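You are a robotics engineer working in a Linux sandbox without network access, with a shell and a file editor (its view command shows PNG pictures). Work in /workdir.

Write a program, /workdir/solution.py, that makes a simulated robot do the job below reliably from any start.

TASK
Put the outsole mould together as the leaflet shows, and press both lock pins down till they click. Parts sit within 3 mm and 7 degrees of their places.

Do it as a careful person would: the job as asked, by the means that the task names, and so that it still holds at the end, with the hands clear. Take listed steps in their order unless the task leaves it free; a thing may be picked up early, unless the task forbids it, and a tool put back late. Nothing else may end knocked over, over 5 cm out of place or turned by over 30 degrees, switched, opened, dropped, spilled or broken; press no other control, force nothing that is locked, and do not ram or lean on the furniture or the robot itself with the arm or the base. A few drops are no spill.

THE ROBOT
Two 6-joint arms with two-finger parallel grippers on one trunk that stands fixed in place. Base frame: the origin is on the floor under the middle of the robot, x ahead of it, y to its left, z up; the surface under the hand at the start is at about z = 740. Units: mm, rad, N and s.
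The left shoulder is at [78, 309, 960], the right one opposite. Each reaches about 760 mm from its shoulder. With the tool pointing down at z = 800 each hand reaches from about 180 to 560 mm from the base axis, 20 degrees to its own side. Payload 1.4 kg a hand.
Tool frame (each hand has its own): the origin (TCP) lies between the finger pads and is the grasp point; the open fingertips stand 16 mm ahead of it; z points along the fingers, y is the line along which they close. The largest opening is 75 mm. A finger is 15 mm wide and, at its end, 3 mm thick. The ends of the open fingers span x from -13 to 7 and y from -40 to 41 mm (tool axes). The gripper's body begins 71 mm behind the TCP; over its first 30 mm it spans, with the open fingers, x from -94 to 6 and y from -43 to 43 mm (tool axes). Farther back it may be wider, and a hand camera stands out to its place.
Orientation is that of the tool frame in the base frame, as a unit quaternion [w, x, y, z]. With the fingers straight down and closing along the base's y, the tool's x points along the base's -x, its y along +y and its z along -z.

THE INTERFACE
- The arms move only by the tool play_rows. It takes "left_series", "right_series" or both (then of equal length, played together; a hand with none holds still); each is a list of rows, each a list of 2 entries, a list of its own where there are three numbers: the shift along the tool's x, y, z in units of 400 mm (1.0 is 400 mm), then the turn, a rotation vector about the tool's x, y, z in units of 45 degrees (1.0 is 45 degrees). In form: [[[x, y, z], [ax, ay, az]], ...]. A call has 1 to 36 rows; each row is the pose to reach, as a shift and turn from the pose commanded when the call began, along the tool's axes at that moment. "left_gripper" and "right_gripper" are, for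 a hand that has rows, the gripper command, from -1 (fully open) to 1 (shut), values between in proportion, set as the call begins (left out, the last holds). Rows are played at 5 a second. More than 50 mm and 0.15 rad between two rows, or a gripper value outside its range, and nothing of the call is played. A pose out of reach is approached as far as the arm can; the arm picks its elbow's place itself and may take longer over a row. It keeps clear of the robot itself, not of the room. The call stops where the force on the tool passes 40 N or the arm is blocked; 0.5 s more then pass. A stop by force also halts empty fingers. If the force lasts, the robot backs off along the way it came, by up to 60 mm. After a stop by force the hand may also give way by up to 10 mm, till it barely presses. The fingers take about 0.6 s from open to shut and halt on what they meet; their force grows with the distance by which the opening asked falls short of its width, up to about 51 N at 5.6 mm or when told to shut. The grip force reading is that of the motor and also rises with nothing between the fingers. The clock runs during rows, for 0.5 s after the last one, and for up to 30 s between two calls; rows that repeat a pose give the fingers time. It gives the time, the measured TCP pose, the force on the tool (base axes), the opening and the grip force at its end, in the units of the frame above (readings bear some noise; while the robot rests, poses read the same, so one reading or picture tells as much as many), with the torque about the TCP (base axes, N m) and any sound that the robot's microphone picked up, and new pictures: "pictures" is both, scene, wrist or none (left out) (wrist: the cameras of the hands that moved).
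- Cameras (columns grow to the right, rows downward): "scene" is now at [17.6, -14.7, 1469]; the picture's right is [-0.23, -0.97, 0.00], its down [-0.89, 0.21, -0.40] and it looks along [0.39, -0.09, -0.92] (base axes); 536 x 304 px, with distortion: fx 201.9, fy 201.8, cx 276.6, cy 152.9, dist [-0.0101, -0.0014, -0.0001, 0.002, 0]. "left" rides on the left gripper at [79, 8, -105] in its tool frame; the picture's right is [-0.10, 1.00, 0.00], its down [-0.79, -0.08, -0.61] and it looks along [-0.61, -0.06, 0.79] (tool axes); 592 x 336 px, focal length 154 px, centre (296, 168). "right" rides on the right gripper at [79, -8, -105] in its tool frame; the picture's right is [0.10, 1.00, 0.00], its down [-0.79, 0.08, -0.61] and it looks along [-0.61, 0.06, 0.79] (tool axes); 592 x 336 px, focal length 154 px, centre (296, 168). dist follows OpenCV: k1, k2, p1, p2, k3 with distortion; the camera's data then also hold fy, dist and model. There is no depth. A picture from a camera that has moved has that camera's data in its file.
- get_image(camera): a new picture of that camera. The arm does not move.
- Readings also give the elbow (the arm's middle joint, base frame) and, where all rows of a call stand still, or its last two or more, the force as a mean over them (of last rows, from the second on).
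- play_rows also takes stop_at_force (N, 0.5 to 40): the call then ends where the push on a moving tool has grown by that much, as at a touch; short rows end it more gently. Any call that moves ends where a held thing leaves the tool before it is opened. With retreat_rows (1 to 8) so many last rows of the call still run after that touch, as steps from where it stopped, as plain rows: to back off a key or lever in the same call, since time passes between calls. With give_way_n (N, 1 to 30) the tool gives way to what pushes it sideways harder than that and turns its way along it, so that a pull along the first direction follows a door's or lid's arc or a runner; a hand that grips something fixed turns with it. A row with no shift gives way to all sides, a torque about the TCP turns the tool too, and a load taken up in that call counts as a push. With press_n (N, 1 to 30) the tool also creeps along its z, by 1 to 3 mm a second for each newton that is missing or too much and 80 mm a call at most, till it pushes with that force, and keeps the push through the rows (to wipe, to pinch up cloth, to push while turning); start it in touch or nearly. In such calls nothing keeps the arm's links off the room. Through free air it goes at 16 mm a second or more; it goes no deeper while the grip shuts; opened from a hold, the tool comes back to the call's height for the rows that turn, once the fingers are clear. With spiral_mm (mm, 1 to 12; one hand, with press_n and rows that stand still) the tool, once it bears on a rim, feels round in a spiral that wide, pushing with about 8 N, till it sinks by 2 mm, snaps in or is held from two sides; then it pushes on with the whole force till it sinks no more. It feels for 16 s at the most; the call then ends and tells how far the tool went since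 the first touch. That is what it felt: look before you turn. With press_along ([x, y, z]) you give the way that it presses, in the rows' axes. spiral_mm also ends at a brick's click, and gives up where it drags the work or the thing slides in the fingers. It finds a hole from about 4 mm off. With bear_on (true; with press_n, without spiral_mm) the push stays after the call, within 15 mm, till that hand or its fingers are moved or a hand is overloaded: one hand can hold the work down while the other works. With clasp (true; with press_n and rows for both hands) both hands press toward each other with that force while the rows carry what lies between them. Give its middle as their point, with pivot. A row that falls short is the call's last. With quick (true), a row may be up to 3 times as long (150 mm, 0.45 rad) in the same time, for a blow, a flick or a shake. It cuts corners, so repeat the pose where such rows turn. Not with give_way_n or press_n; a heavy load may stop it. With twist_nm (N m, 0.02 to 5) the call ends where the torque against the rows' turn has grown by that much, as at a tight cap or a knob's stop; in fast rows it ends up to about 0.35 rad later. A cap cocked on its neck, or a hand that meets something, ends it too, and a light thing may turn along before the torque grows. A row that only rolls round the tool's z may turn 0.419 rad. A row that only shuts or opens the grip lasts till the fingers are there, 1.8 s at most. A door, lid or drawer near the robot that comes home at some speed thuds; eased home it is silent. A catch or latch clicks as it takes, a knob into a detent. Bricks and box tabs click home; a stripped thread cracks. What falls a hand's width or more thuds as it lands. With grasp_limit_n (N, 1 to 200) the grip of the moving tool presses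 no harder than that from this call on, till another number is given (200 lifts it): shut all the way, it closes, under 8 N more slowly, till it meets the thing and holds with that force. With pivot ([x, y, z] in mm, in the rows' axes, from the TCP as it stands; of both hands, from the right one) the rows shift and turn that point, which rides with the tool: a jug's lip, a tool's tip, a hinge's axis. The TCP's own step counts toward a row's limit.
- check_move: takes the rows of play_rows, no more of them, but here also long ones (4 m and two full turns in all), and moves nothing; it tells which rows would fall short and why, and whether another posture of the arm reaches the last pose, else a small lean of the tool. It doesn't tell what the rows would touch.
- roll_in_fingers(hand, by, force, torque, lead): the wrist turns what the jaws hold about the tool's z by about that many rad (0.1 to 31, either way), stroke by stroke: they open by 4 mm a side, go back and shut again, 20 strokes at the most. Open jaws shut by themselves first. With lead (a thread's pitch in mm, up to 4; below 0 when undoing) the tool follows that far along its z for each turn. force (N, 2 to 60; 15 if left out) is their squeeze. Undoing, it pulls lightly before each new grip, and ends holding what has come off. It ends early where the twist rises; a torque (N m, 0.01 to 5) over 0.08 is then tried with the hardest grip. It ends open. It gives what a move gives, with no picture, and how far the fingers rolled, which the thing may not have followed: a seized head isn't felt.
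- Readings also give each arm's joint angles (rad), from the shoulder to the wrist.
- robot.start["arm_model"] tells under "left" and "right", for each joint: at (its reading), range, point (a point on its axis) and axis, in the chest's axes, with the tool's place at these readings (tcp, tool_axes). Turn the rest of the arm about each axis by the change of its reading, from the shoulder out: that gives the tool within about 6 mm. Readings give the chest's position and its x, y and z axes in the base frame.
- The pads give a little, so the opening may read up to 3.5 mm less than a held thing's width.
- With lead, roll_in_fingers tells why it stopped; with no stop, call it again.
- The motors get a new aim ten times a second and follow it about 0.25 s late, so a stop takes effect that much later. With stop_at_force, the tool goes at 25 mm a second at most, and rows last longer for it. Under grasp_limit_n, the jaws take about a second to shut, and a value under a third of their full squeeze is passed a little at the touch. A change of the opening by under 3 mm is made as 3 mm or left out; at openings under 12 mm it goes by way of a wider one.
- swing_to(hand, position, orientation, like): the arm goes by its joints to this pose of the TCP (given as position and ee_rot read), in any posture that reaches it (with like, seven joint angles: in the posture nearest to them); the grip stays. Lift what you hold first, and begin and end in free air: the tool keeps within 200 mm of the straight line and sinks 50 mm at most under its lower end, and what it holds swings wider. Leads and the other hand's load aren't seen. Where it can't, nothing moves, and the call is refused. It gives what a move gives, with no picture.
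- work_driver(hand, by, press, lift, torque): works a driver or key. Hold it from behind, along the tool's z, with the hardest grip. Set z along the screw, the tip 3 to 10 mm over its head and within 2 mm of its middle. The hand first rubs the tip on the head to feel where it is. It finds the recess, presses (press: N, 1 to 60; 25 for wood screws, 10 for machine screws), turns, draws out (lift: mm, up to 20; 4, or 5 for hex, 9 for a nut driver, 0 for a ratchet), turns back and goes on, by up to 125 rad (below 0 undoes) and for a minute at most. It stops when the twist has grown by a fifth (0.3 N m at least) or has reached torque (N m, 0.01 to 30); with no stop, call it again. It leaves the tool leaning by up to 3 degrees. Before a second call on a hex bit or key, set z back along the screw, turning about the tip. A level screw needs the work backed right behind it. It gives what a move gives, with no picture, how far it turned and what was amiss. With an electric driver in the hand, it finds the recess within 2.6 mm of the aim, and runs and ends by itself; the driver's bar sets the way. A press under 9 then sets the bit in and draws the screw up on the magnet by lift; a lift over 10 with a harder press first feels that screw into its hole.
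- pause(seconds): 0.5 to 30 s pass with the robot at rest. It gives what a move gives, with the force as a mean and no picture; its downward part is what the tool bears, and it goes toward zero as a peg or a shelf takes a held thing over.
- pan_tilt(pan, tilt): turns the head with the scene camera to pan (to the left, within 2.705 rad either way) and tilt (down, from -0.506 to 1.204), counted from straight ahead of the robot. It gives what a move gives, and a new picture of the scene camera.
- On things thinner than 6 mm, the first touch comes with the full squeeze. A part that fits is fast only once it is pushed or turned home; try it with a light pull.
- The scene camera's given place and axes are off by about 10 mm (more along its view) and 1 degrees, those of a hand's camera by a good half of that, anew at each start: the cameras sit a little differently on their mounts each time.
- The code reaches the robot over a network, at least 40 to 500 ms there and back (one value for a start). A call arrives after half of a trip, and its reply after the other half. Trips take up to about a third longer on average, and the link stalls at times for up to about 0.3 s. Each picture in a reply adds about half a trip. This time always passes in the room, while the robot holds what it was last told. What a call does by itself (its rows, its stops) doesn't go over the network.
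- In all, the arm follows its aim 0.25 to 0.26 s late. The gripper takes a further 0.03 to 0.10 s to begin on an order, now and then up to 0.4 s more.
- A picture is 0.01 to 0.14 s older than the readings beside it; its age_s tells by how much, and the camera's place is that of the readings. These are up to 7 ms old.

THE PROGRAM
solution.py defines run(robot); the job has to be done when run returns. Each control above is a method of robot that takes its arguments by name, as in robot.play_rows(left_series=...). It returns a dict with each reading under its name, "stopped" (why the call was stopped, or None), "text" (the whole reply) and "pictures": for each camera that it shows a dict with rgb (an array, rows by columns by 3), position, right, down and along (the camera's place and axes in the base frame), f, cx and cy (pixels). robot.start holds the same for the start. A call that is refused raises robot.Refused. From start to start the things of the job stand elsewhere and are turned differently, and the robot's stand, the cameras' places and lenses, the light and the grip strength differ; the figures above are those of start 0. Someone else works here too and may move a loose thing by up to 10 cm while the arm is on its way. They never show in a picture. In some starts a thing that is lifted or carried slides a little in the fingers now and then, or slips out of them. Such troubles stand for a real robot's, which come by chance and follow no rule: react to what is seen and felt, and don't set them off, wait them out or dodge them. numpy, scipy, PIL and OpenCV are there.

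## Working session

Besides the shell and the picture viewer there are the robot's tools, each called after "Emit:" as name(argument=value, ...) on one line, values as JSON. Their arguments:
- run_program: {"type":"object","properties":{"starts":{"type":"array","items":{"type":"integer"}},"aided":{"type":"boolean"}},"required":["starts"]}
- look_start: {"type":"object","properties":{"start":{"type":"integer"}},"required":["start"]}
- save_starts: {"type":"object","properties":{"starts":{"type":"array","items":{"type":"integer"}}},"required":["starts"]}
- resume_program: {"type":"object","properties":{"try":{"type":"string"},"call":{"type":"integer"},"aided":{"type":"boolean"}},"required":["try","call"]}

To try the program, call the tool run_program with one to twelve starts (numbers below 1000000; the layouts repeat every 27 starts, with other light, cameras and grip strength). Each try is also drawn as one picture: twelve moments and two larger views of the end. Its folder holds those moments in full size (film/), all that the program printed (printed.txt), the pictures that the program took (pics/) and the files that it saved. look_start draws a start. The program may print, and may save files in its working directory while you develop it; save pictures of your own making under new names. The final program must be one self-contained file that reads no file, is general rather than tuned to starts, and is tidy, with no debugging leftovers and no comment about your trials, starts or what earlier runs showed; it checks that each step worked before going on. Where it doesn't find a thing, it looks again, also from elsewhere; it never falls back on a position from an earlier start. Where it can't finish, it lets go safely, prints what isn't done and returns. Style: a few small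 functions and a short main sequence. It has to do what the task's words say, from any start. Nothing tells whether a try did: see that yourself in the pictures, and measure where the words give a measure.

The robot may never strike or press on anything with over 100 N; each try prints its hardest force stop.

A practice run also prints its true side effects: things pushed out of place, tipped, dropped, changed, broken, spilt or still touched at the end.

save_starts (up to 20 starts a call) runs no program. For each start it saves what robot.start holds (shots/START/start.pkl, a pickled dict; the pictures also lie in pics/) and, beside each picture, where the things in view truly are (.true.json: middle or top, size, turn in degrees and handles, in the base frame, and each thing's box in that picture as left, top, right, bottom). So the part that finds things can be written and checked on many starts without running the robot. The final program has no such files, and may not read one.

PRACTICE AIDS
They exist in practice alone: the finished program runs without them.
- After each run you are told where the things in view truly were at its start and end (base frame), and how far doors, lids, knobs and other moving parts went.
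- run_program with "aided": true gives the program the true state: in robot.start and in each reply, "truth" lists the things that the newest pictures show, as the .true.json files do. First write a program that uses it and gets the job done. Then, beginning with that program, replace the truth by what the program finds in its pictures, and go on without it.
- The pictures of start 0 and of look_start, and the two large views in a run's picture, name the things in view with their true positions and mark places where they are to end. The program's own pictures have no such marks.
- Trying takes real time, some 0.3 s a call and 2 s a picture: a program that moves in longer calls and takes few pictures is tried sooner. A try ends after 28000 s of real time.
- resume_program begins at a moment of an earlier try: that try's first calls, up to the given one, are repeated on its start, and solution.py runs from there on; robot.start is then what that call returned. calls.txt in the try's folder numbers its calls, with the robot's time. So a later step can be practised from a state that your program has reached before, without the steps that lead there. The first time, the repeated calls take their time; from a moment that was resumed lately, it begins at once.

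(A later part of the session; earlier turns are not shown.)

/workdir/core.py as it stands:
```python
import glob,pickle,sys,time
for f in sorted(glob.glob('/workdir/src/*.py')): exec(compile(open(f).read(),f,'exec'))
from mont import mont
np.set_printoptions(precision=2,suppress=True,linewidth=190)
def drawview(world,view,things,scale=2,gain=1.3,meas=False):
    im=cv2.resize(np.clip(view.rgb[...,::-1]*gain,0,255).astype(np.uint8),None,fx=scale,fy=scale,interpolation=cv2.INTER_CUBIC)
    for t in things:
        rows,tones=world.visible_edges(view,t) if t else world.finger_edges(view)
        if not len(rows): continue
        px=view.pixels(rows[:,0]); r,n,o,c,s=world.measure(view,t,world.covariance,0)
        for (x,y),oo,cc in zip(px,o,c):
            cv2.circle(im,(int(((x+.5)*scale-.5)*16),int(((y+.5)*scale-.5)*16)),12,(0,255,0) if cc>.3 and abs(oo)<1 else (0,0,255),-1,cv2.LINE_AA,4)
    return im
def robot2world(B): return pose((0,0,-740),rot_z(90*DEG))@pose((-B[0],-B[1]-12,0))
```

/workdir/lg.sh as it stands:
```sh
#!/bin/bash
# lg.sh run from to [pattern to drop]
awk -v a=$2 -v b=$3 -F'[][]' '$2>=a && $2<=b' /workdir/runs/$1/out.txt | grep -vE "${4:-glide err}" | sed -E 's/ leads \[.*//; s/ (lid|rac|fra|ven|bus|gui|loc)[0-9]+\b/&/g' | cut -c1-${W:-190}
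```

```bash
cd /workdir && W=220 ./lg.sh 050_start7 421 505 'glide err|creep' | sed -E 's/ (rac|ven|bus|loc|bal|toe|fil|lid|fra|hee|arc|sta)[0-9]+//g' | cut -c1-165
```

```text
[421] look r [79. 24. 100.] inn [0.3 -0.4 -0.3] bas85 gui76 q3 -0.2 | 
[421] == seated True guide pin [94. 0. 11.9] yaw 44.8 up [0.7 0.5] true err [0. 0.3 -0.6] yaw -45 tilt 0
[421] ===== done guide pin [94.8 -0. 12. ] yaw -0.0 up [-0. -0.] true err [0.5 -0. -0.5] yaw -45 tilt 0
[421] ===== 7 guide pin t 962.8
[421] == plan guide pin [-326.4 69.7 14.1] yaw 89.9 up [0.1 0. ] true err [-1.7 -0.2 -0.4] yaw 0 tilt 0 | l c2.4 w10 p15/15 y90/60 o22 tilt0.00 -> guide pin [-95. 0.
[424] look l [-328. 70. 104.] inn [-1.5 -0.3 -1.3] bas82 gui38 q3 -0.3 | 
[424] TROUBLE the guide pin is not where it was
[424] == recover 22.0
[427] == plan guide pin [-326.4 69.8 14.1] yaw 89.9 up [0.1 0. ] true err [-1.7 -0.1 -0.4] yaw 0 tilt 0 | l c2.4 w10 p15/15 y90/60 o22 tilt0.00 -> guide pin [-95. 0.
[429] look l [-327. 67. 103.] inn [-0. 0.6 0.8] bas83 gui37 q3 -0.3 | 
[429] TROUBLE the guide pin is not where it was
[429] == recover 22.0
[432] == plan guide pin [-326.5 69.8 14.1] yaw 89.9 up [0.2 0.1] true err [-1.7 -0.1 -0.4] yaw 0 tilt 0 | l c2.4 w10 p15/15 y90/60 o22 tilt0.00 -> guide pin [-95. 0.
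[434] look l [-326. 66. 105.] inn [0.5 -0.5 -0.4] bas87 gui39 q3 -0.3 | 
[434] TROUBLE the guide pin is not where it was
[434] == recover 22.0
[437] == plan guide pin [-326.5 69.9 14.1] yaw 89.9 up [0.3 0.1] true err [-1.7 -0.1 -0.4] yaw 0 tilt 0 | l c2.4 w10 p15/15 y90/60 o22 tilt0.00 -> guide pin [-95. 0.
[439] look l [-326. 66. 105.] inn [0.4 -0.2 -0.5] bas83 gui44 q3 -0.3 | 
[442] look l [-327. 67. 86.] inn [0.1 0.1 0.6] bas80 gui63 q3 -0.2 | 
[446] look l [-327. 67. 67.] inn [-1.2 0.1 0.1] bas85 gui86 q3 -0.2 | 
[448]  grip 0 moved [0.5 0.7 0.5] w 9.0 T [-326.8 67.8 67.7]
[449] look l [-327. 68. 68.] inn [0.2 0.2 0.2] bas84 gui45 q3 -0.2 | guide pin [-326.7 70.3 14.2] up [0.6 -0.1] yaw 89.4 err [-1.7 0.3 -0.3]
[451] look l [-326. 68. 100.] inn [0.4 -0.5 -0.3] bas85 gui55 q3 -0.3 | guide pin [-326.6 70. 46.4] up [0.6 -0.2] yaw 89.4 err [-1.6 -0. -0.1]
[451] == feel guide pin [-0.5 -0.9] 12 0 goal [-94.8 0. 12. ]
[453] look l [-98. -5. 106.] inn [0.6 0.4 0. ] bas87 gui77 q3 0.2 | guide pin [-91.3 6.3 54.7] up [-6.2 -10.3] yaw 60.0 err [0.5 0.4 -0.4]
[456] look l [-99. -5. 90.] inn [-0.6 -0.3 -0. ] bas85 gui72 q3 0.2 | guide pin [-91.8 5.7 39. ] up [-5.7 -10. ] yaw 59.9 err [0.1 1. -1.1]
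[458] look l [-97. -5. 83.] inn [-0. 0.2 0. ] bas82 gui63 q3 0.3 | guide pin [-90.4 6.3 31.6] up [-5.7 -10.3] yaw 59.9 err [0.6 0.4 -0.5]
[459]  urge lag [-0.4 -0.7 -5.3] [-0.4 0.2 -0.1] F [3.2 4. -1.8] guide pin [-96.9 -3.8 21.6] up [-5.7 -9.9] yaw 59.9 err [-1.9 -2.6 -1.4] 
[460]  urge lag [-1.8 -3.7 -4.7] [-1.1 0.2 0.1] F [-0.5 -1.6 2.7] guide pin [-96.8 -4.8 18.2] up [0.2 1.1] yaw 60.1 err [-1. -2.2 -1.3] 
[461]  urge lag [-1.4 -3.8 7.5] [-1.1 0.4 0. ] F [-0.4 1. 8.6] guide pin [-96.6 -4.7 17.4] up [0.4 1.1] yaw 60.0 err [-1.7 -2.2 -2.1] 
[462]  urge lag [-1.6 -3.3 1.8] [-0.7 0.5 -0.2] F [-0.1 2. 5.1] guide pin [-96.9 -4. 16.1] up [0.5 0.7] yaw 59.8 err [-1.9 -1.6 -1.4] 
[464] look l [-98. -5. 70.] inn [0.4 -0.2 -0.2] bas83 gui80 gui55 q3 -0.0 | guide pin [-96.2 -3.9 16.7] up [0.4 0.7] yaw 59.7 err [-1.3 -1.5 -0.8]
[464] == sunk True [-1.4 -3.9 4.7] true err [-1.3 -1.5 -0.8] yaw -31 tilt 6
[465]  grip 17.0 moved [0. 0. 0.] w 16.9 T [-97.5 -5. 69.7]
[468] look l [-97. -3. 100.] inn [0.2 -0. 0. ] bas87 gui84 q3 -0.1 | 
[470] look l [-82. 26. 108.] inn [-0. 0.3 0.5] bas82 gui59 gui73 q3 -0.1 | 
[470] == seated False guide pin [-96.7 -3.7 16.2] yaw 59.7 up [-0.1 0.3] true err [-3.1 -3.5 3.7] yaw -34 tilt 0
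[470] == plan guide pin [-96.7 -3.7 16.2] yaw 59.7 up [-0.1 0.3] true err [-3.1 -3.5 3.7] yaw -34 tilt 0 | l c2.2 w10 p10/10 y60/60 o22 tilt-0.00 -> guide pin [-95. 
[472] look l [-97. -4. 108.] inn [-0.6 -0.3 -0. ] bas86 gui91 q3 -0.2 | 
[477] look l [-97. -4. 88.] inn [0.4 -0.2 -0.8] bas87 gui95 q3 -0.2 | 
[481] look l [-98. -6. 69.] inn [0. -0.2 -0.2] bas85 gui77 gui75 q3 -0.2 | 
[483]  grip 0 moved [-0.7 -1.6 0.1] w 9.0 T [-99.1 -7.4 68.7]
[484] look l [-99. -7. 69.] inn [-0.2 0.4 0.3] bas85 gui74 gui47 q3 -0.1 | guide pin [-96.5 -3.3 16.1] up [-0.1 0. ] yaw 59.6 err [-2.8 -3.3 3.6]
[486] look l [-99. -7. 99.] inn [0.3 0.3 0.5] bas89 gui73 q3 -0.2 | guide pin [-96.7 -3.2 45.7] up [-0.3 0. ] yaw 59.7 err [-3.1 -3.2 3.2]
[486] == feel guide pin [-0.5 -0.9] 12 0 goal [-94.8 0. 12. ]
[489] look l [-101. -9. 91.] inn [-0. 0.3 0.4] bas86 gui44 q3 0.1 | guide pin [-93.2 4. 40.4] up [-6. -10.3] yaw 60.1 err [-2.4 -4. 3.3]
[494] look l [-99. -5. 83.] inn [-0.6 0. -0.4] bas86 gui55 q3 0.1 | guide pin [-91.5 7.7 31.3] up [-5.7 -9.9] yaw 60.1 err [-2.5 -4. 2.3]
[495]  urge lag [-1. 1.5 1.7] [0.4 0.1 0.1] F [2.6 4. 3.9] guide pin [-97.5 -0.8 28.8] up [-5.8 -10.8] yaw 60.0 err [-6.6 -6.9 0.7] 
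[496]  urge lag [-2.2 -0.9 7.2] [-0.3 -0. 0.2] F [-1.6 -3.4 8.8] guide pin [-97. -1.2 30.2] up [-0. 0.3] yaw 60.2 err [-5.3 -6. 1.7] 
[497]  urge lag [-2.2 -1.3 11.9] [-0.2 0.1 0.2] F [1.5 3.5 11.6] guide pin [-97.1 -1.5 30.1] up [0.1 0.2] yaw 60.2 err [-5.3 -7.4 1.6] 
[498]  urge lag [2.5 2.4 3.1] [0.7 -0.5 -0.5] F [-2.9 -5.3 5.6] guide pin [-91.7 3.1 30.2] up [-0.5 -0.7] yaw 59.5 err [-5.3 -6.3 1.7] 
[500] look l [-94. -2. 84.] inn [0.2 -0.2 -0.7] bas87 gui62 gui46 q3 -0.2 | guide pin [-91.6 2.7 30.5] up [-0.7 -0.7] yaw 59.5 err [-5.2 -6.6 2. ]
[500] == sunk False [3.2 2.7 18.5] true err [-5.2 -6.6 2. ] yaw -37 tilt 12
[501] == feel guide pin [0.5 0.9] 12 0 goal [-94.8 -0. 12. ]
[504] look l [-95. -1. 97.] inn [0. 0.2 -0.4] bas83 gui59 q3 -0.7 | guide pin [-98.8 -6.4 43.6] up [5.6 9.9] yaw 59.9 err [-5.4 -6.7 3.6]
```

```bash
cd /workdir && cat sn.py; W=220 ./lg.sh 050_start2 954 992 'glide err|creep' | sed -E 's/ (rac|bus|loc|bal|toe|fil|lid|fra|hee|arc|sta|gui)[0-9]+//g' | cut -c1-185;  W=220 ./lg.sh 050_start2 128 168 'glide err|creep|look' | cut -c1-165
```

```text
from core import *
import core,functools
class Fake:
    Refused=Exception
    def __init__(s,st): s.start=st
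@functools.lru_cache(2)
def files(run): return pickle.load(open(f'/workdir/runs/{run}/log.pkl','rb')),pickle.load(open(f'/workdir/runs/{run}/snap.pkl','rb'))
def load(run,n):
    (st,L),S=files(run); S=S[n]; c=[x for x in (globals().get('Fitter'),globals().get('Cell')) if x][0](Fake(st)); A={a.name:a for a in c.arms}
    for t in list(c.things): c.remove(t)
    for name,where,h in S['things']:
        t=c.add(name,where.copy(),np.zeros(6)); t.holder=A.get(h)
        if h: A[h].load=t
    c.base=c.things[0]; c.covariance=np.float64(S['cov'])
    for h,d in S['arms'].items():
        A[h].__dict__.update({k:({kk:vv.copy() for kk,vv in v.items()} if k=='errors' else v) for k,v in d.items()}); A[h].aim=A[h].angles
    a=A[S['arm']]; c.arm=a
    return c,a,View(a,L[n-1][2]['pictures'][a.name])
def ortho(v,M,z,w,h,res):
    u,t=np.meshgrid((np.arange(int(w*res))+.5)/res-w/2,-((np.arange(int(h*res))+.5)/res-h/2))
    P=moved(M,np.stack([u,t,np.full_like(u,z)],-1)); return np.clip(sampled(v.rgb,v.pixels(P))[...,::-1]*150/np.exp(v.arm.table_light),0,255).astype(np.uint8)
def crop(c,v,point,things,half=45,scale=6):
    im=drawview(c,v,[t for t in things if t.prisms[0].tone],scale); x,y=np.int32(v.pixels(np.array(point,float))*scale); im=np.pad(im,((half*scale,)*2,(half*scale,)*2,(0,0)))
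    return im[y:y+2*half*scale,x:x+2*half*scale]
[954] look l [-112. 35. 143.] inn [0. 1.2 -1.3] bas77 ven81 ven0 q3 -0.2 | 
[954] == seated True lock pin [-119.3 -0.4 44.3] yaw 74.5 up [0.8 -0.9] true err [-1.2 -1.9 4.3] yaw 264 tilt 2
[954] ===== done lock pin [-119.3 -0.4 44.3] yaw 74.5 up [0.8 -0.9] true err [-1.2 -1.9 4.3] yaw 264 tilt 2
[954] ===== mend
[956] look l [60. -8. 139.] inn [0. -0.7 1. ] bas82 ven89 ven0 q3 -0.1 | 
[956] == seated False vent [57.9 -1.9 50.4] yaw -0.2 up [0.1 -0.4] true err [123.7 -3. 0.4] yaw -32 tilt 0
[958] look l [56. -7. 135.] inn [0.1 0.1 -0.4] bas77 ven0 q3 -0.1 | 
[958] == seated False vent [57.9 -1.9 50.4] yaw -0.2 up [0.1 -0.4] true err [123.7 -3. 0.4] yaw -32 tilt 0
[958] ===== 10 vent t 1919.8
[960] look l [-302. -81. 173.] inn [-0.6 0.2 -0.7] bas84 q3 -0.1 | 
[962] look l [51. 83. 94.] inn [2.1 -0.8 -0.2] bas64 q3 -0.3 | 
[962]  recognise [82. 106. 0.] vent@-161:0.63 vent@-106:0.52 vent@22:0.45 -> vent [99.2 111.8 6.6] yaw -165.0 up [-55.3 -14.8] true err [3.3 2.3 -0.5] yaw 251 tilt 90
[962] == no plan vent [96.1 109.3 6.5] yaw -179.3 up [-56.7 -8.5] true err [-0.1 0.8 -0.5] yaw 251 tilt 90
[962] == drag vent [96.1 109.3 6.5] yaw -179.3 up [-56.7 -8.5] true err [-0.1 0.8 -0.5] yaw 251 tilt 90
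[964] look l [78. 101. 54.] inn [-2.1 0.6 0.9] bas54 ven42 q3 -0.5 | 
[969] look l [81. 103. 35.] inn [0.3 0.2 -0.1] bas58 ven37 q3 -0.5 | 
[972] look l [80. 101. 32.] inn [-0.6 -0.5 -1.1] bas58 ven40 q3 -0.5 | 
[973]  urge lag [3.6 -13.1 -11.2] [-2.2 -0.1 -1.3] F [3.5 1.4 1.6] T [14.5 77. 15.3] 
[975] == dragged vent [27.1 96.5 6.5] yaw 161.7 up [-57.3 -1.5] true err [-67.2 -5.8 -0.5] yaw 249 tilt 90
[977] look l [-3. 79. 96.] inn [1. 0.1 1. ] bas61 q3 -0.4 | 
[979] look l [46. 40. 138.] inn [-0.4 -0.4 -0.8] bas66 q3 -0.3 | 
[979]  recognise [81. 102. 0.] vent@107:0.64 vent@58:0.60 vent@-129:0.50 -> vent [74.8 101. 6.6] yaw 20.0 up [53.8 19.6] true err [-0.1 2.4 -0.5] yaw 249 tilt 90
[979] == no plan vent [72.4 99.1 6.6] yaw -166.0 up [54.5 17.7] true err [-2.4 0.2 -0.5] yaw 249 tilt 90
[979] == drag vent [72.4 99.1 6.6] yaw -166.0 up [54.5 17.7] true err [-2.4 0.2 -0.5] yaw 249 tilt 90
[981] look l [87. 95. 52.] inn [-0.2 0.5 0.9] bas69 ven40 q3 -0.4 | 
[985] look l [85. 96. 32.] inn [1.2 -0.5 -0.6] bas54 ven65 q3 -0.4 | 
[986]  urge lag [-2.6 -8. -10.1] [-1.8 0.3 -0.3] F [4.5 1.3 3.1] T [12.3 76.6 16.5] 
[988] == dragged vent [3.5 87.9 6.5] yaw -162.7 up [55.4 14.5] true err [-67.1 -2.6 -0.5] yaw 248 tilt 90
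[990] look l [9. 95. 69.] inn [-0.7 2.2 0.4] bas44 q3 -0.4 | 
[990]  recognise [78. 96. 0.] vent@-64:0.87 vent@124:0.73 vent@-84:0.56 -> vent [90.2 91.4 6.6] yaw 145.0 up [-46.9 32.9] true err [1.7 4.1 -0.5] yaw 248 tilt 90
[990] == no plan vent [90.2 91.9 6.6] yaw -21.7 up [-50.2 27.6] true err [1.2 3.7 -0.5] yaw 248 tilt 90
[990] == drag vent [90.2 91.9 6.6] yaw -21.7 up [-50.2 27.6] true err [1.2 3.7 -0.5] yaw 248 tilt 90
[992] look l [80. 91. 53.] inn [1.1 -0.7 0.6] bas42 ven72 q3 -0.4 | 
[129] == sunk True [-0.9 -0.7 4.8] true err [0.8 -0.4 0.8] yaw 4 tilt 1
[130]  grip 43.6 moved [0.4 -0.3 -0.6] w 43.6 T [-11.2 -13.4 47.6]
[137] == seated False arch [-11.5 -3.1 26.2] yaw -0.2 up [1.5 3.9] true err [0.4 -3.2 3.1] yaw 0 tilt 0
[137] == plan arch [-11.5 -3.1 26.2] yaw -0.2 up [1.5 3.9] true err [0.4 -3.2 3.1] yaw 0 tilt 0 | l c3.1 w37 p11/15 y89/90 o49 tilt0.03 -> arch [-11. 0. 23.] 0.0s
[145]  grip 0 moved [-0. 0.3 -1.6] w 36.0 T [-10.2 -3.2 46.4]
[148] == feel arch [-0. 1.] -12 0 goal [-11. 0. 23.]
[156]  urge lag [-1.4 -4.6 -5.6] [-1.4 0.3 -0. ] F [-2.1 -5.7 2.4] arch [-12.6 -2.2 30.2] up [0.7 -10.5] yaw 0.0 err [-0.8 -3.1 2.4] 
[157]  urge lag [-0.4 -2.3 -1.9] [-0.3 -0.3 -0.2] F [-0.1 -1.8 5.2] arch [-11.3 -2.4 29.6] up [-0.3 0.3] yaw -0.2 err [0.3 -4. 2.6] 
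[158]  urge lag [-0.1 -2.5 7.6] [-0.6 -0.1 -0.2] F [-2.9 -6.1 7.5] arch [-11. -2.7 28.6] up [-0.1 0.6] yaw -0.2 err [0.7 -4.2 1.5] 
[159]  urge lag [-0.9 -4. 0.4] [-1.3 0.4 -0.7] F [-0.1 1.3 4.6] arch [-12. -4.5 26. ] up [0.4 1.3] yaw -0.7 err [0.8 -3.9 1.9] 
[161] == sunk True [-1.1 -3.7 4.1] true err [0.6 -3.2 3.1] yaw 1 tilt 2
[162]  grip 44.0 moved [0. 0. 0.] w 44.0 T [-12.7 -4.7 46.8]
[167] == seated False arch [-12.3 -3.5 26.5] yaw 0.9 up [-1.2 -0.3] true err [0.2 -3.2 3.5] yaw 1 tilt 0
[167] == plan arch [-12.3 -3.5 26.5] yaw 0.9 up [-1.2 -0.3] true err [0.2 -3.2 3.5] yaw 1 tilt 0 | l c3.0 w37 p10/10 y91/90 o49 tilt-0.02 -> arch [-11. 0. 23.] 0.1s
```

```bash
cd /workdir; wc -l src/*.py dev/hook.py; cat mk.sh; cat dev/full.py; cat src/80_skills.py
```

```text
   153 src/10_geometry.py
   176 src/20_shapes.py
   201 src/30_vision.py
   281 src/40_filter.py
   177 src/50_arm.py
   264 src/60_cell.py
   148 src/70_plan.py
   455 src/80_skills.py
    29 src/90_main.py
   188 dev/hook.py
  2072 total
#!/bin/bash
cd /workdir; cat src/*.py dev/hook.py "$@" > solution.py; python3 -m py_compile solution.py
main=real_run


# ---------------------------------------------------------------- picking and fitting

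# A seat is a place on another part. The part meets it entry mm higher up. half is half the width of
# what goes in, or below zero that of a hole which goes over a peg. Along x, apart points away from a
# neighbour, and snug to the end of the pocket against which the part is to lie. A lock pin's place is
# where its lock stops it until it is pressed.
Seat = collections.namedtuple('Seat', 'name on place entry half apart snug', defaults=(0, 0))
SEATS = [
    Seat('stamp', 'base', (STAMP_X, 0, 15.5), 7.5, 5.6),
    Seat('arch', 'base', (np.mean(PLATE_X['arch']), 0, POCKET_FLOOR), 13.5, -6.8),
    Seat('heel', 'base', (np.mean(PLATE_X['heel']), 0, POCKET_FLOOR), 5, 22, -1, -1),
    Seat('ball', 'base', (np.mean(PLATE_X['ball']), 0, POCKET_FLOOR), 5, 28, 1),
    Seat('toe', 'base', (np.mean(PLATE_X['toe']), 0, POCKET_FLOOR), 5, 28, 1, 1),
    Seat('filler', 'heel', (0, 0, 16), 8, -3.2, 0, -1),
    Seat('guide pin', 'base', (GUIDE_X, 0, 12), 16, 4.9),
    Seat('guide pin', 'base', (-GUIDE_X, 0, 12), 16, 4.9),
    Seat('frame', 'base', (0, 0, BASE_TOP), 40, -5.6),
    Seat('lid', 'base', (0, 0, 50), 18, -5.6),
    Seat('vent', 'lid', (VENT_X[1], 0, 0.5), 7.5, 3.1),
    Seat('vent', 'lid', (VENT_X[0], 0, 0.5), 7.5, 3.1),
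    Seat('bush', 'lid', (BUSH_X, 0, 0.5), 7.5, 4.8),
    Seat('lock pin', 'lid', (LOCK_X, 0, -15), 23, 3.4),
    Seat('lock pin', 'lid', (-LOCK_X, 0, -15), 23, 3.4)]
LOCKED_TIP = 16
ALONG_X, ALONG_Y = np.eye(3)[:2]
AT_GRIP = np.array([0.5, 0.4, 0.3, 0.7 * DEG, 0.7 * DEG, 2 * DEG])
IN_HAND = np.array([0.1, 0.1, 0.1, 0.3 * DEG, 0.1 * DEG, 0.2 * DEG])
AT_RELEASE = np.array([1.5, 1.5, 2, 2.5 * DEG, 2.5 * DEG, 1.5 * DEG])
IN_SEAT = np.array([0.6, 0.6, 0.2, 0.003, 0.003, 0.006])
IN_PLAY = np.array([1, 1, 0.1, 0.002, 0.002, 0.008])
PUSH = 3.5


def entering(seat, goal, way, lean, shift):
    """The pose of a part that leans towards a way with its low edge at the seat's mouth, shifted from there."""
    pivot = goal[:3, 3] + seat.half * way + seat.entry * UP
    return pose(pivot + shift, rotation(np.cross(UP, way) * lean)) @ pose(-pivot) @ raised(goal, seat.entry)


def view_line(tool):
    """The level direction in which the hand's camera looks."""
    return unit(np.cross(tool[:3, 1], UP))


def clicked(sounds):
    return 'snap' in sounds or 'click' in sounds


class Fitter(Cell):
    """Picks parts up and fits them."""

    def __init__(self, robot):
        super().__init__(robot)
        self.fitted, self.locked, self.origin = {}, set(), None

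    def place_of(self, seat):
        return self.named(seat.on)[0].pose @ pose(seat.place)

    def goal_of(self, seat, stance):
        return pose(self.place_of(seat)[:3, 3], stance[:3, :3])

    def loosen(self):
        """Allows for the play that the lid, with all that is in it, has on the guide pins."""
        for seat, thing in self.fitted.items():
            if 'lid' in (seat.name, seat.on):
                self.doubt(thing, IN_PLAY)

    def home_in(self, arm, target, tolerance, looks=3):
        """Moves and looks until the tool stands this near to the pose that target gives."""
        def miss():
            return norm(twist_between(arm.tool(), target())[:3] * (1, 1, 0.4))

        for _ in range(looks):
            for _ in range(4):
                arm.glide(target())
                if miss() < tolerance or miss() > 9:
                    break
            self.look(arm)
            if miss() < tolerance + 0.5:
                break
        if miss() > 6:
            raise Trouble(f'something is in the way of the {arm.name} hand')

    def pick(self, thing, hold):
        arm, turn = hold.arm, inverse(thing.pose) @ hold.start

        def tool(height):
            return raised(thing.pose @ turn @ hold.grip, height)

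        self.travel(arm, tool(35), hold.opening)
        if self.look(arm).shares[thing] < 0.4:
            self.suspects.add(thing)
            raise Trouble(f'the {thing.name} is not where it was')
        self.home_in(arm, lambda: tool(18), 1.5)
        self.home_in(arm, lambda: tool(0), 1.2, 2)
        arm.squeeze()
        if abs(arm.width + 1 - hold.width) > 4 or arm.width < EMPTY:
            arm.grip(max(arm.width + 10, hold.opening))
            self.doubt(thing, AT_RELEASE)
            raise Trouble(f'the {thing.name} is not between the fingers')
        thing.pose = self.origin = thing.pose @ turn
        self.hand_over(thing, arm)
        off = thing.pose @ hold.grip
        thing.pose = pose((0, -off[1, 3], 0)) @ thing.pose
        self.doubt(thing, AT_GRIP * (1 + 6 * norm(turn[:2, 2])))
        self.look(arm)
        arm.glide(raised(arm.tool(), 30))
        self.check_load(arm)

    def check_load(self, arm, watcher=None):
        """Sees, with this hand's camera or a watcher's, whether the held part has slid down or swung between the pads."""
        view, thing = self.picture(watcher or arm), arm.load
        slide = np.r_[0.4 * arm.tool()[2, :3], 0, 0, 0]
        swing = carried_twist(pose((0, 0, 10)), thing.pose) @ (0, 0, 0, 0, (2 if watcher else 0.5) * DEG, 0)
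        slip = np.c_[slide, swing, np.diag(IN_HAND)]
        self.doubt(thing, slip)
        share = self.look(view.arm, view).shares[thing]
        for scale in (4, 12) if 0 <= share < 0.75 else ():
            before = self.covariance.copy()
            self.doubt(thing, scale * slip)
            if self.observe(view, [thing], least=max(0.6, share + 0.2))[1]:
                break
            self.covariance = before

    def ways_in(self, arm, seat, goal):
        """The directions in which the held part may be drawn into its seat, each with its lean; the best first.

        Where the seat is round they lie along the camera's view, in which places are least well known.
        """
        grip, found = inverse(arm.load.pose), []
        line = view_line(goal @ grip) if seat.name in (*ROUND, 'arch') else ALONG_Y

        def cost(way, lean):
            tools = np.array([entering(seat, goal, way, lean, way * along - 2 * UP) @ grip for along in (-8, 3)])
            return arm.strain(tools).max() - 5 * min(hand_clearance(tools, {arm.width}, self.standing()), 0)

        full = math.copysign(min(12 * DEG, 1.75 / abs(seat.half)), seat.half)
        for way in (line, -line):
            found.append(min(((cost(way, full * share) + 12 * (1 - share), way, full * share) for share in (1, 0.7, 0.4)),
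                             key=lambda option: option[0]))
        found.sort(key=lambda option: option[0])
        return [option[1:] for option in found if option[0] <= found[0][0] + 8]

    def hover(self, arm, tool):
        """Brings the held part close over its seat; tool gives the pose for a height over the seat's mouth."""
        self.loosen()
        if norm(twist_between(arm.tool(), tool(12))[:2]) > 25:
            self.travel(arm, tool(28))
            self.check_load(arm)
        arm.glide(tool(13))
        arm.settle_aim()
        self.check_load(arm)
        self.home_in(arm, lambda: tool(3), 1, 2)

    def feel_in(self, arm, seat, stance, way, lean, aside):
        """Leans the held part, draws its low edge over the seat until it catches, and rights it."""
        back, apart = -min(abs(seat.half) + 3.5, 8), seat.apart * ALONG_X

        def tool(along, up, leaning=1, gap=0):
            shift = way * along + np.cross(UP, way) * aside + UP * up + apart * gap
            return entering(seat, self.goal_of(seat, stance), way, lean * leaning, shift) @ inverse(arm.load.pose)

        self.hover(arm, lambda up: tool(back, up, gap=4))
        down, drag = -PUSH * UP - 1.5 * apart, 0.6 * PUSH * way
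        arm.urge([(tool(back, 2), -apart, 2 + 2 * abs(seat.apart)), (tool(back, -1), down, 3), (tool(3, -2), down + drag, 12)])
        arm.urge([(arm.tool(), down + drag, 1), (tool(0, -3, 0), down + 0.5 * drag, 5), (tool(0, -5, 0), -PUSH * UP, 3)])

    def sink(self, arm, seat, goal):
        """Pushes the held part down into its seat, rocking it where it sticks; tells whether it went in."""
        thing = arm.load

        def offset():
            return thing.where()[:3, 3] - goal[:3, 3]

        def tool(shift, turn=0):
            return pose(shift) @ goal @ pose(axes=rot_z(turn)) @ inverse(thing.pose)

        for _ in range(8):
            height = offset()[2]
            if norm(offset()[:2]) > 6 or height < 0.5:
                break
            arm.urge([(arm.tool(), -PUSH * UP, 1), (tool(UP * max(height - 12, -2)), -PUSH * UP, 6)])
            if offset()[2] > max(height - 3, 1):
                height = offset()[2]
                arm.urge([(tool(1.5 * way + UP * (height - 1), way[0] * DEG), 2.5 * (way - UP), 4)
                          for way in (ALONG_Y, -ALONG_Y, ALONG_X, -ALONG_X)] + [(tool(UP * (height - 3)), -PUSH * UP, 4)])
                if offset()[2] > height - 3:
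                    break
        arm.settle_aim()
        self.doubt(thing, IN_HAND)
        self.look(arm)
        return norm(offset()[:2]) < 6 and offset()[2] < max(seat.entry - 10, seat.entry / 2)

    def insert(self, arm, seat, stance):
        for (way, lean), aside in zip(itertools.cycle(self.ways_in(arm, seat, stance)), (0, 0, 1.5, -1.5, -1.5, 1.5)):
            self.feel_in(arm, seat, stance, way, lean, aside * (not seat.apart))
            if self.sink(arm, seat, self.goal_of(seat, stance)):
                if seat.snug:
                    arm.urge([(arm.tool(), 0 * UP, 1), (pose(3 * seat.snug * ALONG_X) @ arm.tool(), seat.snug * ALONG_X, 4)])
                    arm.settle_aim()
                return
            arm.glide(raised(arm.tool(), self.place_of(seat)[2, 3] + seat.entry + 8 - arm.load.where()[2, 3]))
        raise Trouble(f'the {seat.name} does not go in')

    def steer(self, arm, watcher, target, tolerance):
        """Looks from two sides and moves until the held pin stands this near to the pose that target gives."""
        pin = arm.load
        for _ in range(5):
            self.check_load(arm, watcher)
            self.look(arm)
            miss = twist_between(pin.where(), target())
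            if norm(miss[:3] * (1, 1, 0.3)) < tolerance and norm(miss[3:5]) < 1.5 * DEG:
                return
            arm.creep(target() @ inverse(pin.pose), pin.pose[:3, 3], 0.5)
        if norm(miss[:2]) > 3:
            raise Trouble('the lock pin does not follow the hand')

    def thread(self, arm, seat, stance):
        """Lowers a lock pin upright through the lid and along the middle of the base's hole till its lock takes it.

        A lock that takes its pin aslant or off centre jerks the lid, which throws the vents out.
        """
        pin, middle = arm.load, np.array([*seat.place[:2], 0.0])

        def standing(spot, tip):
            return pose((*spot[:2], tip), stance[:3, :3])

        def tool(spot, tip):
            return standing(spot, tip) @ inverse(pin.pose)

        self.loosen()
        self.travel(arm, tool(middle, LID_TOP + 25))
        self.check_load(arm)
        with self.watching(arm, middle + (LID_TOP + 20) * UP) as watcher:
            self.check_load(arm, watcher)
            arm.glide(tool(middle, LID_TOP + 8))
            arm.settle_aim()
            for _ in range(5):
                self.steer(arm, watcher, lambda: standing(self.place_of(seat)[:3, 3], LID_TOP + 2), 0.9)
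                touch = tool(self.place_of(seat)[:3, 3], LID_TOP - 8)
                arm.urge([(touch, 0 * UP, 8), (touch, 0 * UP, 1)])
                self.loosen()
                if pin.where()[2, 3] < LID_TOP - 5:
                    break
                arm.settle_aim()
                arm.glide(raised(arm.tool(), 7))
            else:
                raise Trouble('the lock pin does not go in')
            self.steer(arm, watcher, lambda: standing(middle, LID_TOP - 10), 0.7)
            arm.urge([(tool(middle, LID_TOP - 16), 0 * UP, 5), (tool(middle, LID_TOP - 22), -PUSH * UP, 6)])
            arm.urge([(tool(middle, LID_TOP - 24), -force * UP, rows) for force, rows in ((PUSH, 1), (7, 4), (7, 2))])
            arm.settle_aim()

    def put_down(self, arm, where):
        def tool(height):
            return raised(where, height) @ inverse(arm.load.pose)

        self.travel(arm, tool(20))
        arm.settle_aim()
        self.check_load(arm)
        arm.urge([(tool(0), np.zeros(3), 5), (tool(-1.5), -1.5 * UP, 3)])
        arm.settle_aim()

    def release(self, arm):
        thing = arm.load
        self.hand_over(thing, None)
        arm.grip(min(arm.width + 8, OPEN))
        self.doubt(thing, AT_RELEASE)
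        arm.glide(raised(arm.tool(), 30))
        arm.settle_aim()
        if 0 <= self.look(arm).shares[thing] < 0.3:
            self.fallen.add(thing.name)
            self.suspects.add(thing)

    def recover(self):
        """Gets the working hand empty and clear after a step that failed."""
        arm, thing = self.arm, self.arm.load
        arm.read(arm.robot.pause(seconds=1))
        if thing and arm.width < EMPTY:
            self.hand_over(thing, None)
            self.fallen.add(thing.name)
            self.forget(thing)
        arm.settle_aim()
        arm.glide(raised(arm.tool(), max(110 - arm.tool()[2, 3], 10)))
        if arm.load:
            rest = pose(axes=thing.where()[:3, :3])
            rest = pose(axes=rot_z(heading(rest))) if rest[2, 2] > 0.8 else rest
            spots = list(free_spots(self, thing, raised(rest, -moved(rest, thing.corners)[:, 2].min())))
            spots = [self.origin] if moved(self.origin, thing.corners)[:, 2].min() < 5 else spots
            if not spots:
                raise Trouble(f'there is no room to put the {thing.name} down')
            self.put_down(arm, min(spots, key=lambda where: arm.strain(where @ inverse(thing.pose))))
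            self.release(arm)

    def plan(self, thing, seat):
        """The hold for the next leg of a part's way to a seat; a like seat or the table may serve for a new grip."""
        start, goal = Site(self, thing, thing.pose), Site(self, thing, self.place_of(seat), seat)
        hold = first_hold(start, [], goal)
        if not hold or hold.cost > 12:
            twins = [Site(self, thing, self.place_of(twin), twin) for twin in SEATS if twin.name == seat.name
                     and twin is not seat and twin not in self.fitted and seat.name in RACK_SEATS]
            hold = first_hold(start, twins, goal)
            if not hold or seat.name not in RACK_SEATS:
                rest = rests(thing.name)[-1 if thing.name in RACK_SEATS else 0]
                hold = first_hold(start, [Site(self, thing, where) for where in free_spots(self, thing, rest)], goal)
        return hold

    def better_place(self, thing):
        """The shift that brings a part nearer to an arm and farther from its neighbours."""
        others, corners, middle = self.standing(thing), moved(thing.pose, thing.corners), moved(thing.pose, thing.middle)

        def cost(shift):
            rooms = [clearance(corners + shift * share + 15 * UP, np.zeros(1), others) for share in (0.25, 0.5, 0.75, 1)]
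            reach = min(norm((middle + shift - arm.root()[:3, 3])[:2]) for arm in self.arms)
            rolling = thing.name in ROUND and norm(np.cross(unit(shift), thing.pose[:3, 2]))
            return max(reach - 560, 0) / 4 - rooms[-1] - 5 * min(*rooms, 0) + 8 * rolling + max(-200 - middle[1] - shift[1], 0)

        return min((rot_z(turn) @ (70, 0, 0) for turn in np.arange(0, 360, 10) * DEG), key=cost)

    def drag(self, thing):
        """Presses the side of the shut fingertips on a part that no hand can take, and draws it to a better place."""
        def tool(touch, step):
            return pose(step) @ thing.pose @ touch

        shift, options = self.better_place(thing), []
        for prism, arm, turn, pitch, roll in itertools.product(thing.prisms, self.arms, range(-20, 21, 10), range(0, 66, 5), (-90, 90)):
            corners = moved(thing.pose, corner_points([prism]))
            crown = corners[corners[:, 2] > corners[:, 2].max() - 0.5].mean(0)
            axes = hand_axes(arm.bearing(crown) + turn * DEG, pitch * DEG) @ rot_z(roll * DEG)
            touch = inverse(thing.pose) @ pose(crown - axes @ (0, 0, 16), axes)
            tools = np.array([tool(touch, step) for step in (25 * UP, -3 * UP, shift / 2, shift)])
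            if (arm.strain(tools).max() < np.inf and hand_clearance(tools, {0}, self.standing(thing)) > 0
                    and hand_clearance([tool(touch, 4 * UP)], {0}, [thing]) > 0):
                options.append((arm.strain(tools).max() + pitch / 10 + 5 * thing.prisms.index(prism), arm, touch))
        if not options:
            raise Trouble(f'no hand can reach the {thing.name}')
        _, arm, touch = min(options, key=lambda option: option[0])
        self.travel(arm, tool(touch, 25 * UP), 0)
        self.look(arm)
        self.home_in(arm, lambda: tool(touch, 6 * UP), 1.5)
        down, along = -5 * UP, 2 * unit(shift)
        arm.urge([(tool(touch, 0 * UP), 0 * UP, 4), (tool(touch, -UP), down, 3), (tool(touch, shift - UP), down + along, 22)])
        arm.settle_aim()
        arm.glide(raised(arm.tool(), 25))
        thing.pose = pose(shift) @ thing.pose

    def is_seated(self, thing, seat):
        """Looks from above, too, to tell whether a part lies in its seat."""
        self.loosen()
        share = self.look_at(moved(thing.pose, UP * thing.prisms[0].top), 130 + thing.extent[0] / 2).shares[thing]
        twist = twist_between(self.place_of(seat), thing.pose)
        turned = thing.name not in ROUND and abs(twist[5]) > 6 * DEG
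        wide, high = (5, 11) if thing.name == 'lock pin' else (3.2, 2.2)
        return share > 0.2 and norm(twist[:2]) < wide and twist[2] < high and thing.pose[2, 2] > math.cos(6 * DEG) and not turned

    def press(self, pin):
        """Presses a lock pin with the shut fingertips, harder and harder; tells whether it is home."""
        def tool(axes, tip):
            top = moved(pin.pose, UP * pin.prisms[0].top)
            return pose((*top[:2], tip + pin.prisms[0].top) - axes @ FINGERTIP, axes)

        options = [(arm, hand_axes(arm.bearing(pin.pose[:3, 3]), pitch * DEG), pitch)
                   for arm in self.arms for pitch in range(10, 50, 5)]
        arm, axes, _ = min(options, key=lambda option: option[0].strain(tool(option[1], 50)) + option[2] / 5)
        self.travel(arm, tool(axes, pin.pose[2, 3] + 20), 0)
        arm.settle_aim()
        self.look(arm)
        self.home_in(arm, lambda: tool(axes, pin.pose[2, 3] + 5), 1)
        arm.heard, touch, force = '', tool(axes, pin.pose[2, 3] - 1), 0
        with contextlib.suppress(Trouble):
            arm.urge([(touch, 0 * UP, 5)])
            while force < 50 and not clicked(arm.heard):
                touch = raised(touch, arm.tool()[2, 3] - touch[2, 3])
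                arm.urge([(touch, -force * UP, 1), (touch, -(force + 4) * UP, 4)])
                force += 4
            arm.urge([(touch, -force * UP, 1), (arm.tool(), 0 * UP, 1 + force // 3)])
        arm.settle_aim()
        arm.glide(tool(axes, 55))
        if clicked(arm.heard):
            pin.pose = raised(pin.pose, LOCKED_TIP - pin.pose[2, 3])
        self.doubt(pin, np.array([0.5, 0.5, 4, 0.02, 0.02, 0]))
        self.look(arm)
        return clicked(arm.heard) or pin.pose[2, 3] < LOCKED_TIP + 2

    def loose(self, names):
        return [thing for thing in self.things if thing.name in names and thing not in self.fitted.values()]

    def locate(self, seat):
        """Finds the part for a seat afresh, as it may have been moved or mistaken for a like one."""
        def nearest():
            return min(self.loose([seat.name]), key=lambda thing: norm(thing.pose[:2, 3] - self.place_of(seat)[:2, 3]))

        doubtful = self.suspects | ({nearest()} if self.loose([seat.name]) else set())
        for thing in self.loose([seat.name for seat in SEATS]):
            on_table = moved(thing.pose, thing.corners)[:, 2].min() < 5
            if thing in doubtful and on_table or thing in self.suspects and thing.name in self.fallen:
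                self.forget(thing)
        self.survey(self.missing)
        for _ in range(3):
            self.survey([seat.name])
            if self.loose([seat.name]):
                return nearest()
            for thing in self.loose(LOOSE['green'] if seat.name in LOOSE['green'] else []):
                self.forget(thing)
        raise Trouble(f'the {seat.name} is not to be found')

    def bring(self, seat):
        """Takes the part for a seat there, or one leg of the way."""
        thing = self.locate(seat)
        hold = self.plan(thing, seat)
        if not hold:
            return self.drag(thing)
        self.pick(thing, hold)
        if hold.seat:
            (self.thread if seat.name == 'lock pin' else self.insert)(hold.arm, hold.seat, hold.goal)
        else:
            self.put_down(hold.arm, hold.goal)
        self.release(hold.arm)
        if hold.seat is seat and self.is_seated(thing, seat):
            self.fitted[seat] = thing
            if seat.name != 'lock pin':
                thing.pose = self.place_of(seat)
                self.doubt(thing, IN_SEAT, afresh=True)

    def fit(self, seat):
        for _ in range(8):
            try:
                self.bring(seat)
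            except Trouble:
                self.recover()
            if seat in self.fitted:
                return
        raise Trouble(f'the {seat.name} is not in its place')

    def mend(self):
        """Looks whether the parts in the lid are still there, and puts back any that was shaken out."""
        for seat in SEATS:
            if seat.on == 'lid' and seat.name != 'lock pin':
                thing = self.fitted[seat]
                self.doubt(thing, AT_RELEASE)
                if not (self.is_seated(thing, seat) or self.is_seated(thing, seat)):
                    self.fallen.add(thing.name)
                    self.forget(self.fitted.pop(seat))
                    self.fit(seat)

    def lock(self, seat):
        for _ in range(3):
            try:
                if self.press(self.fitted[seat]):
                    return self.locked.add(seat)
            except Trouble:
                self.recover()
        raise Trouble('a lock pin does not click')
```

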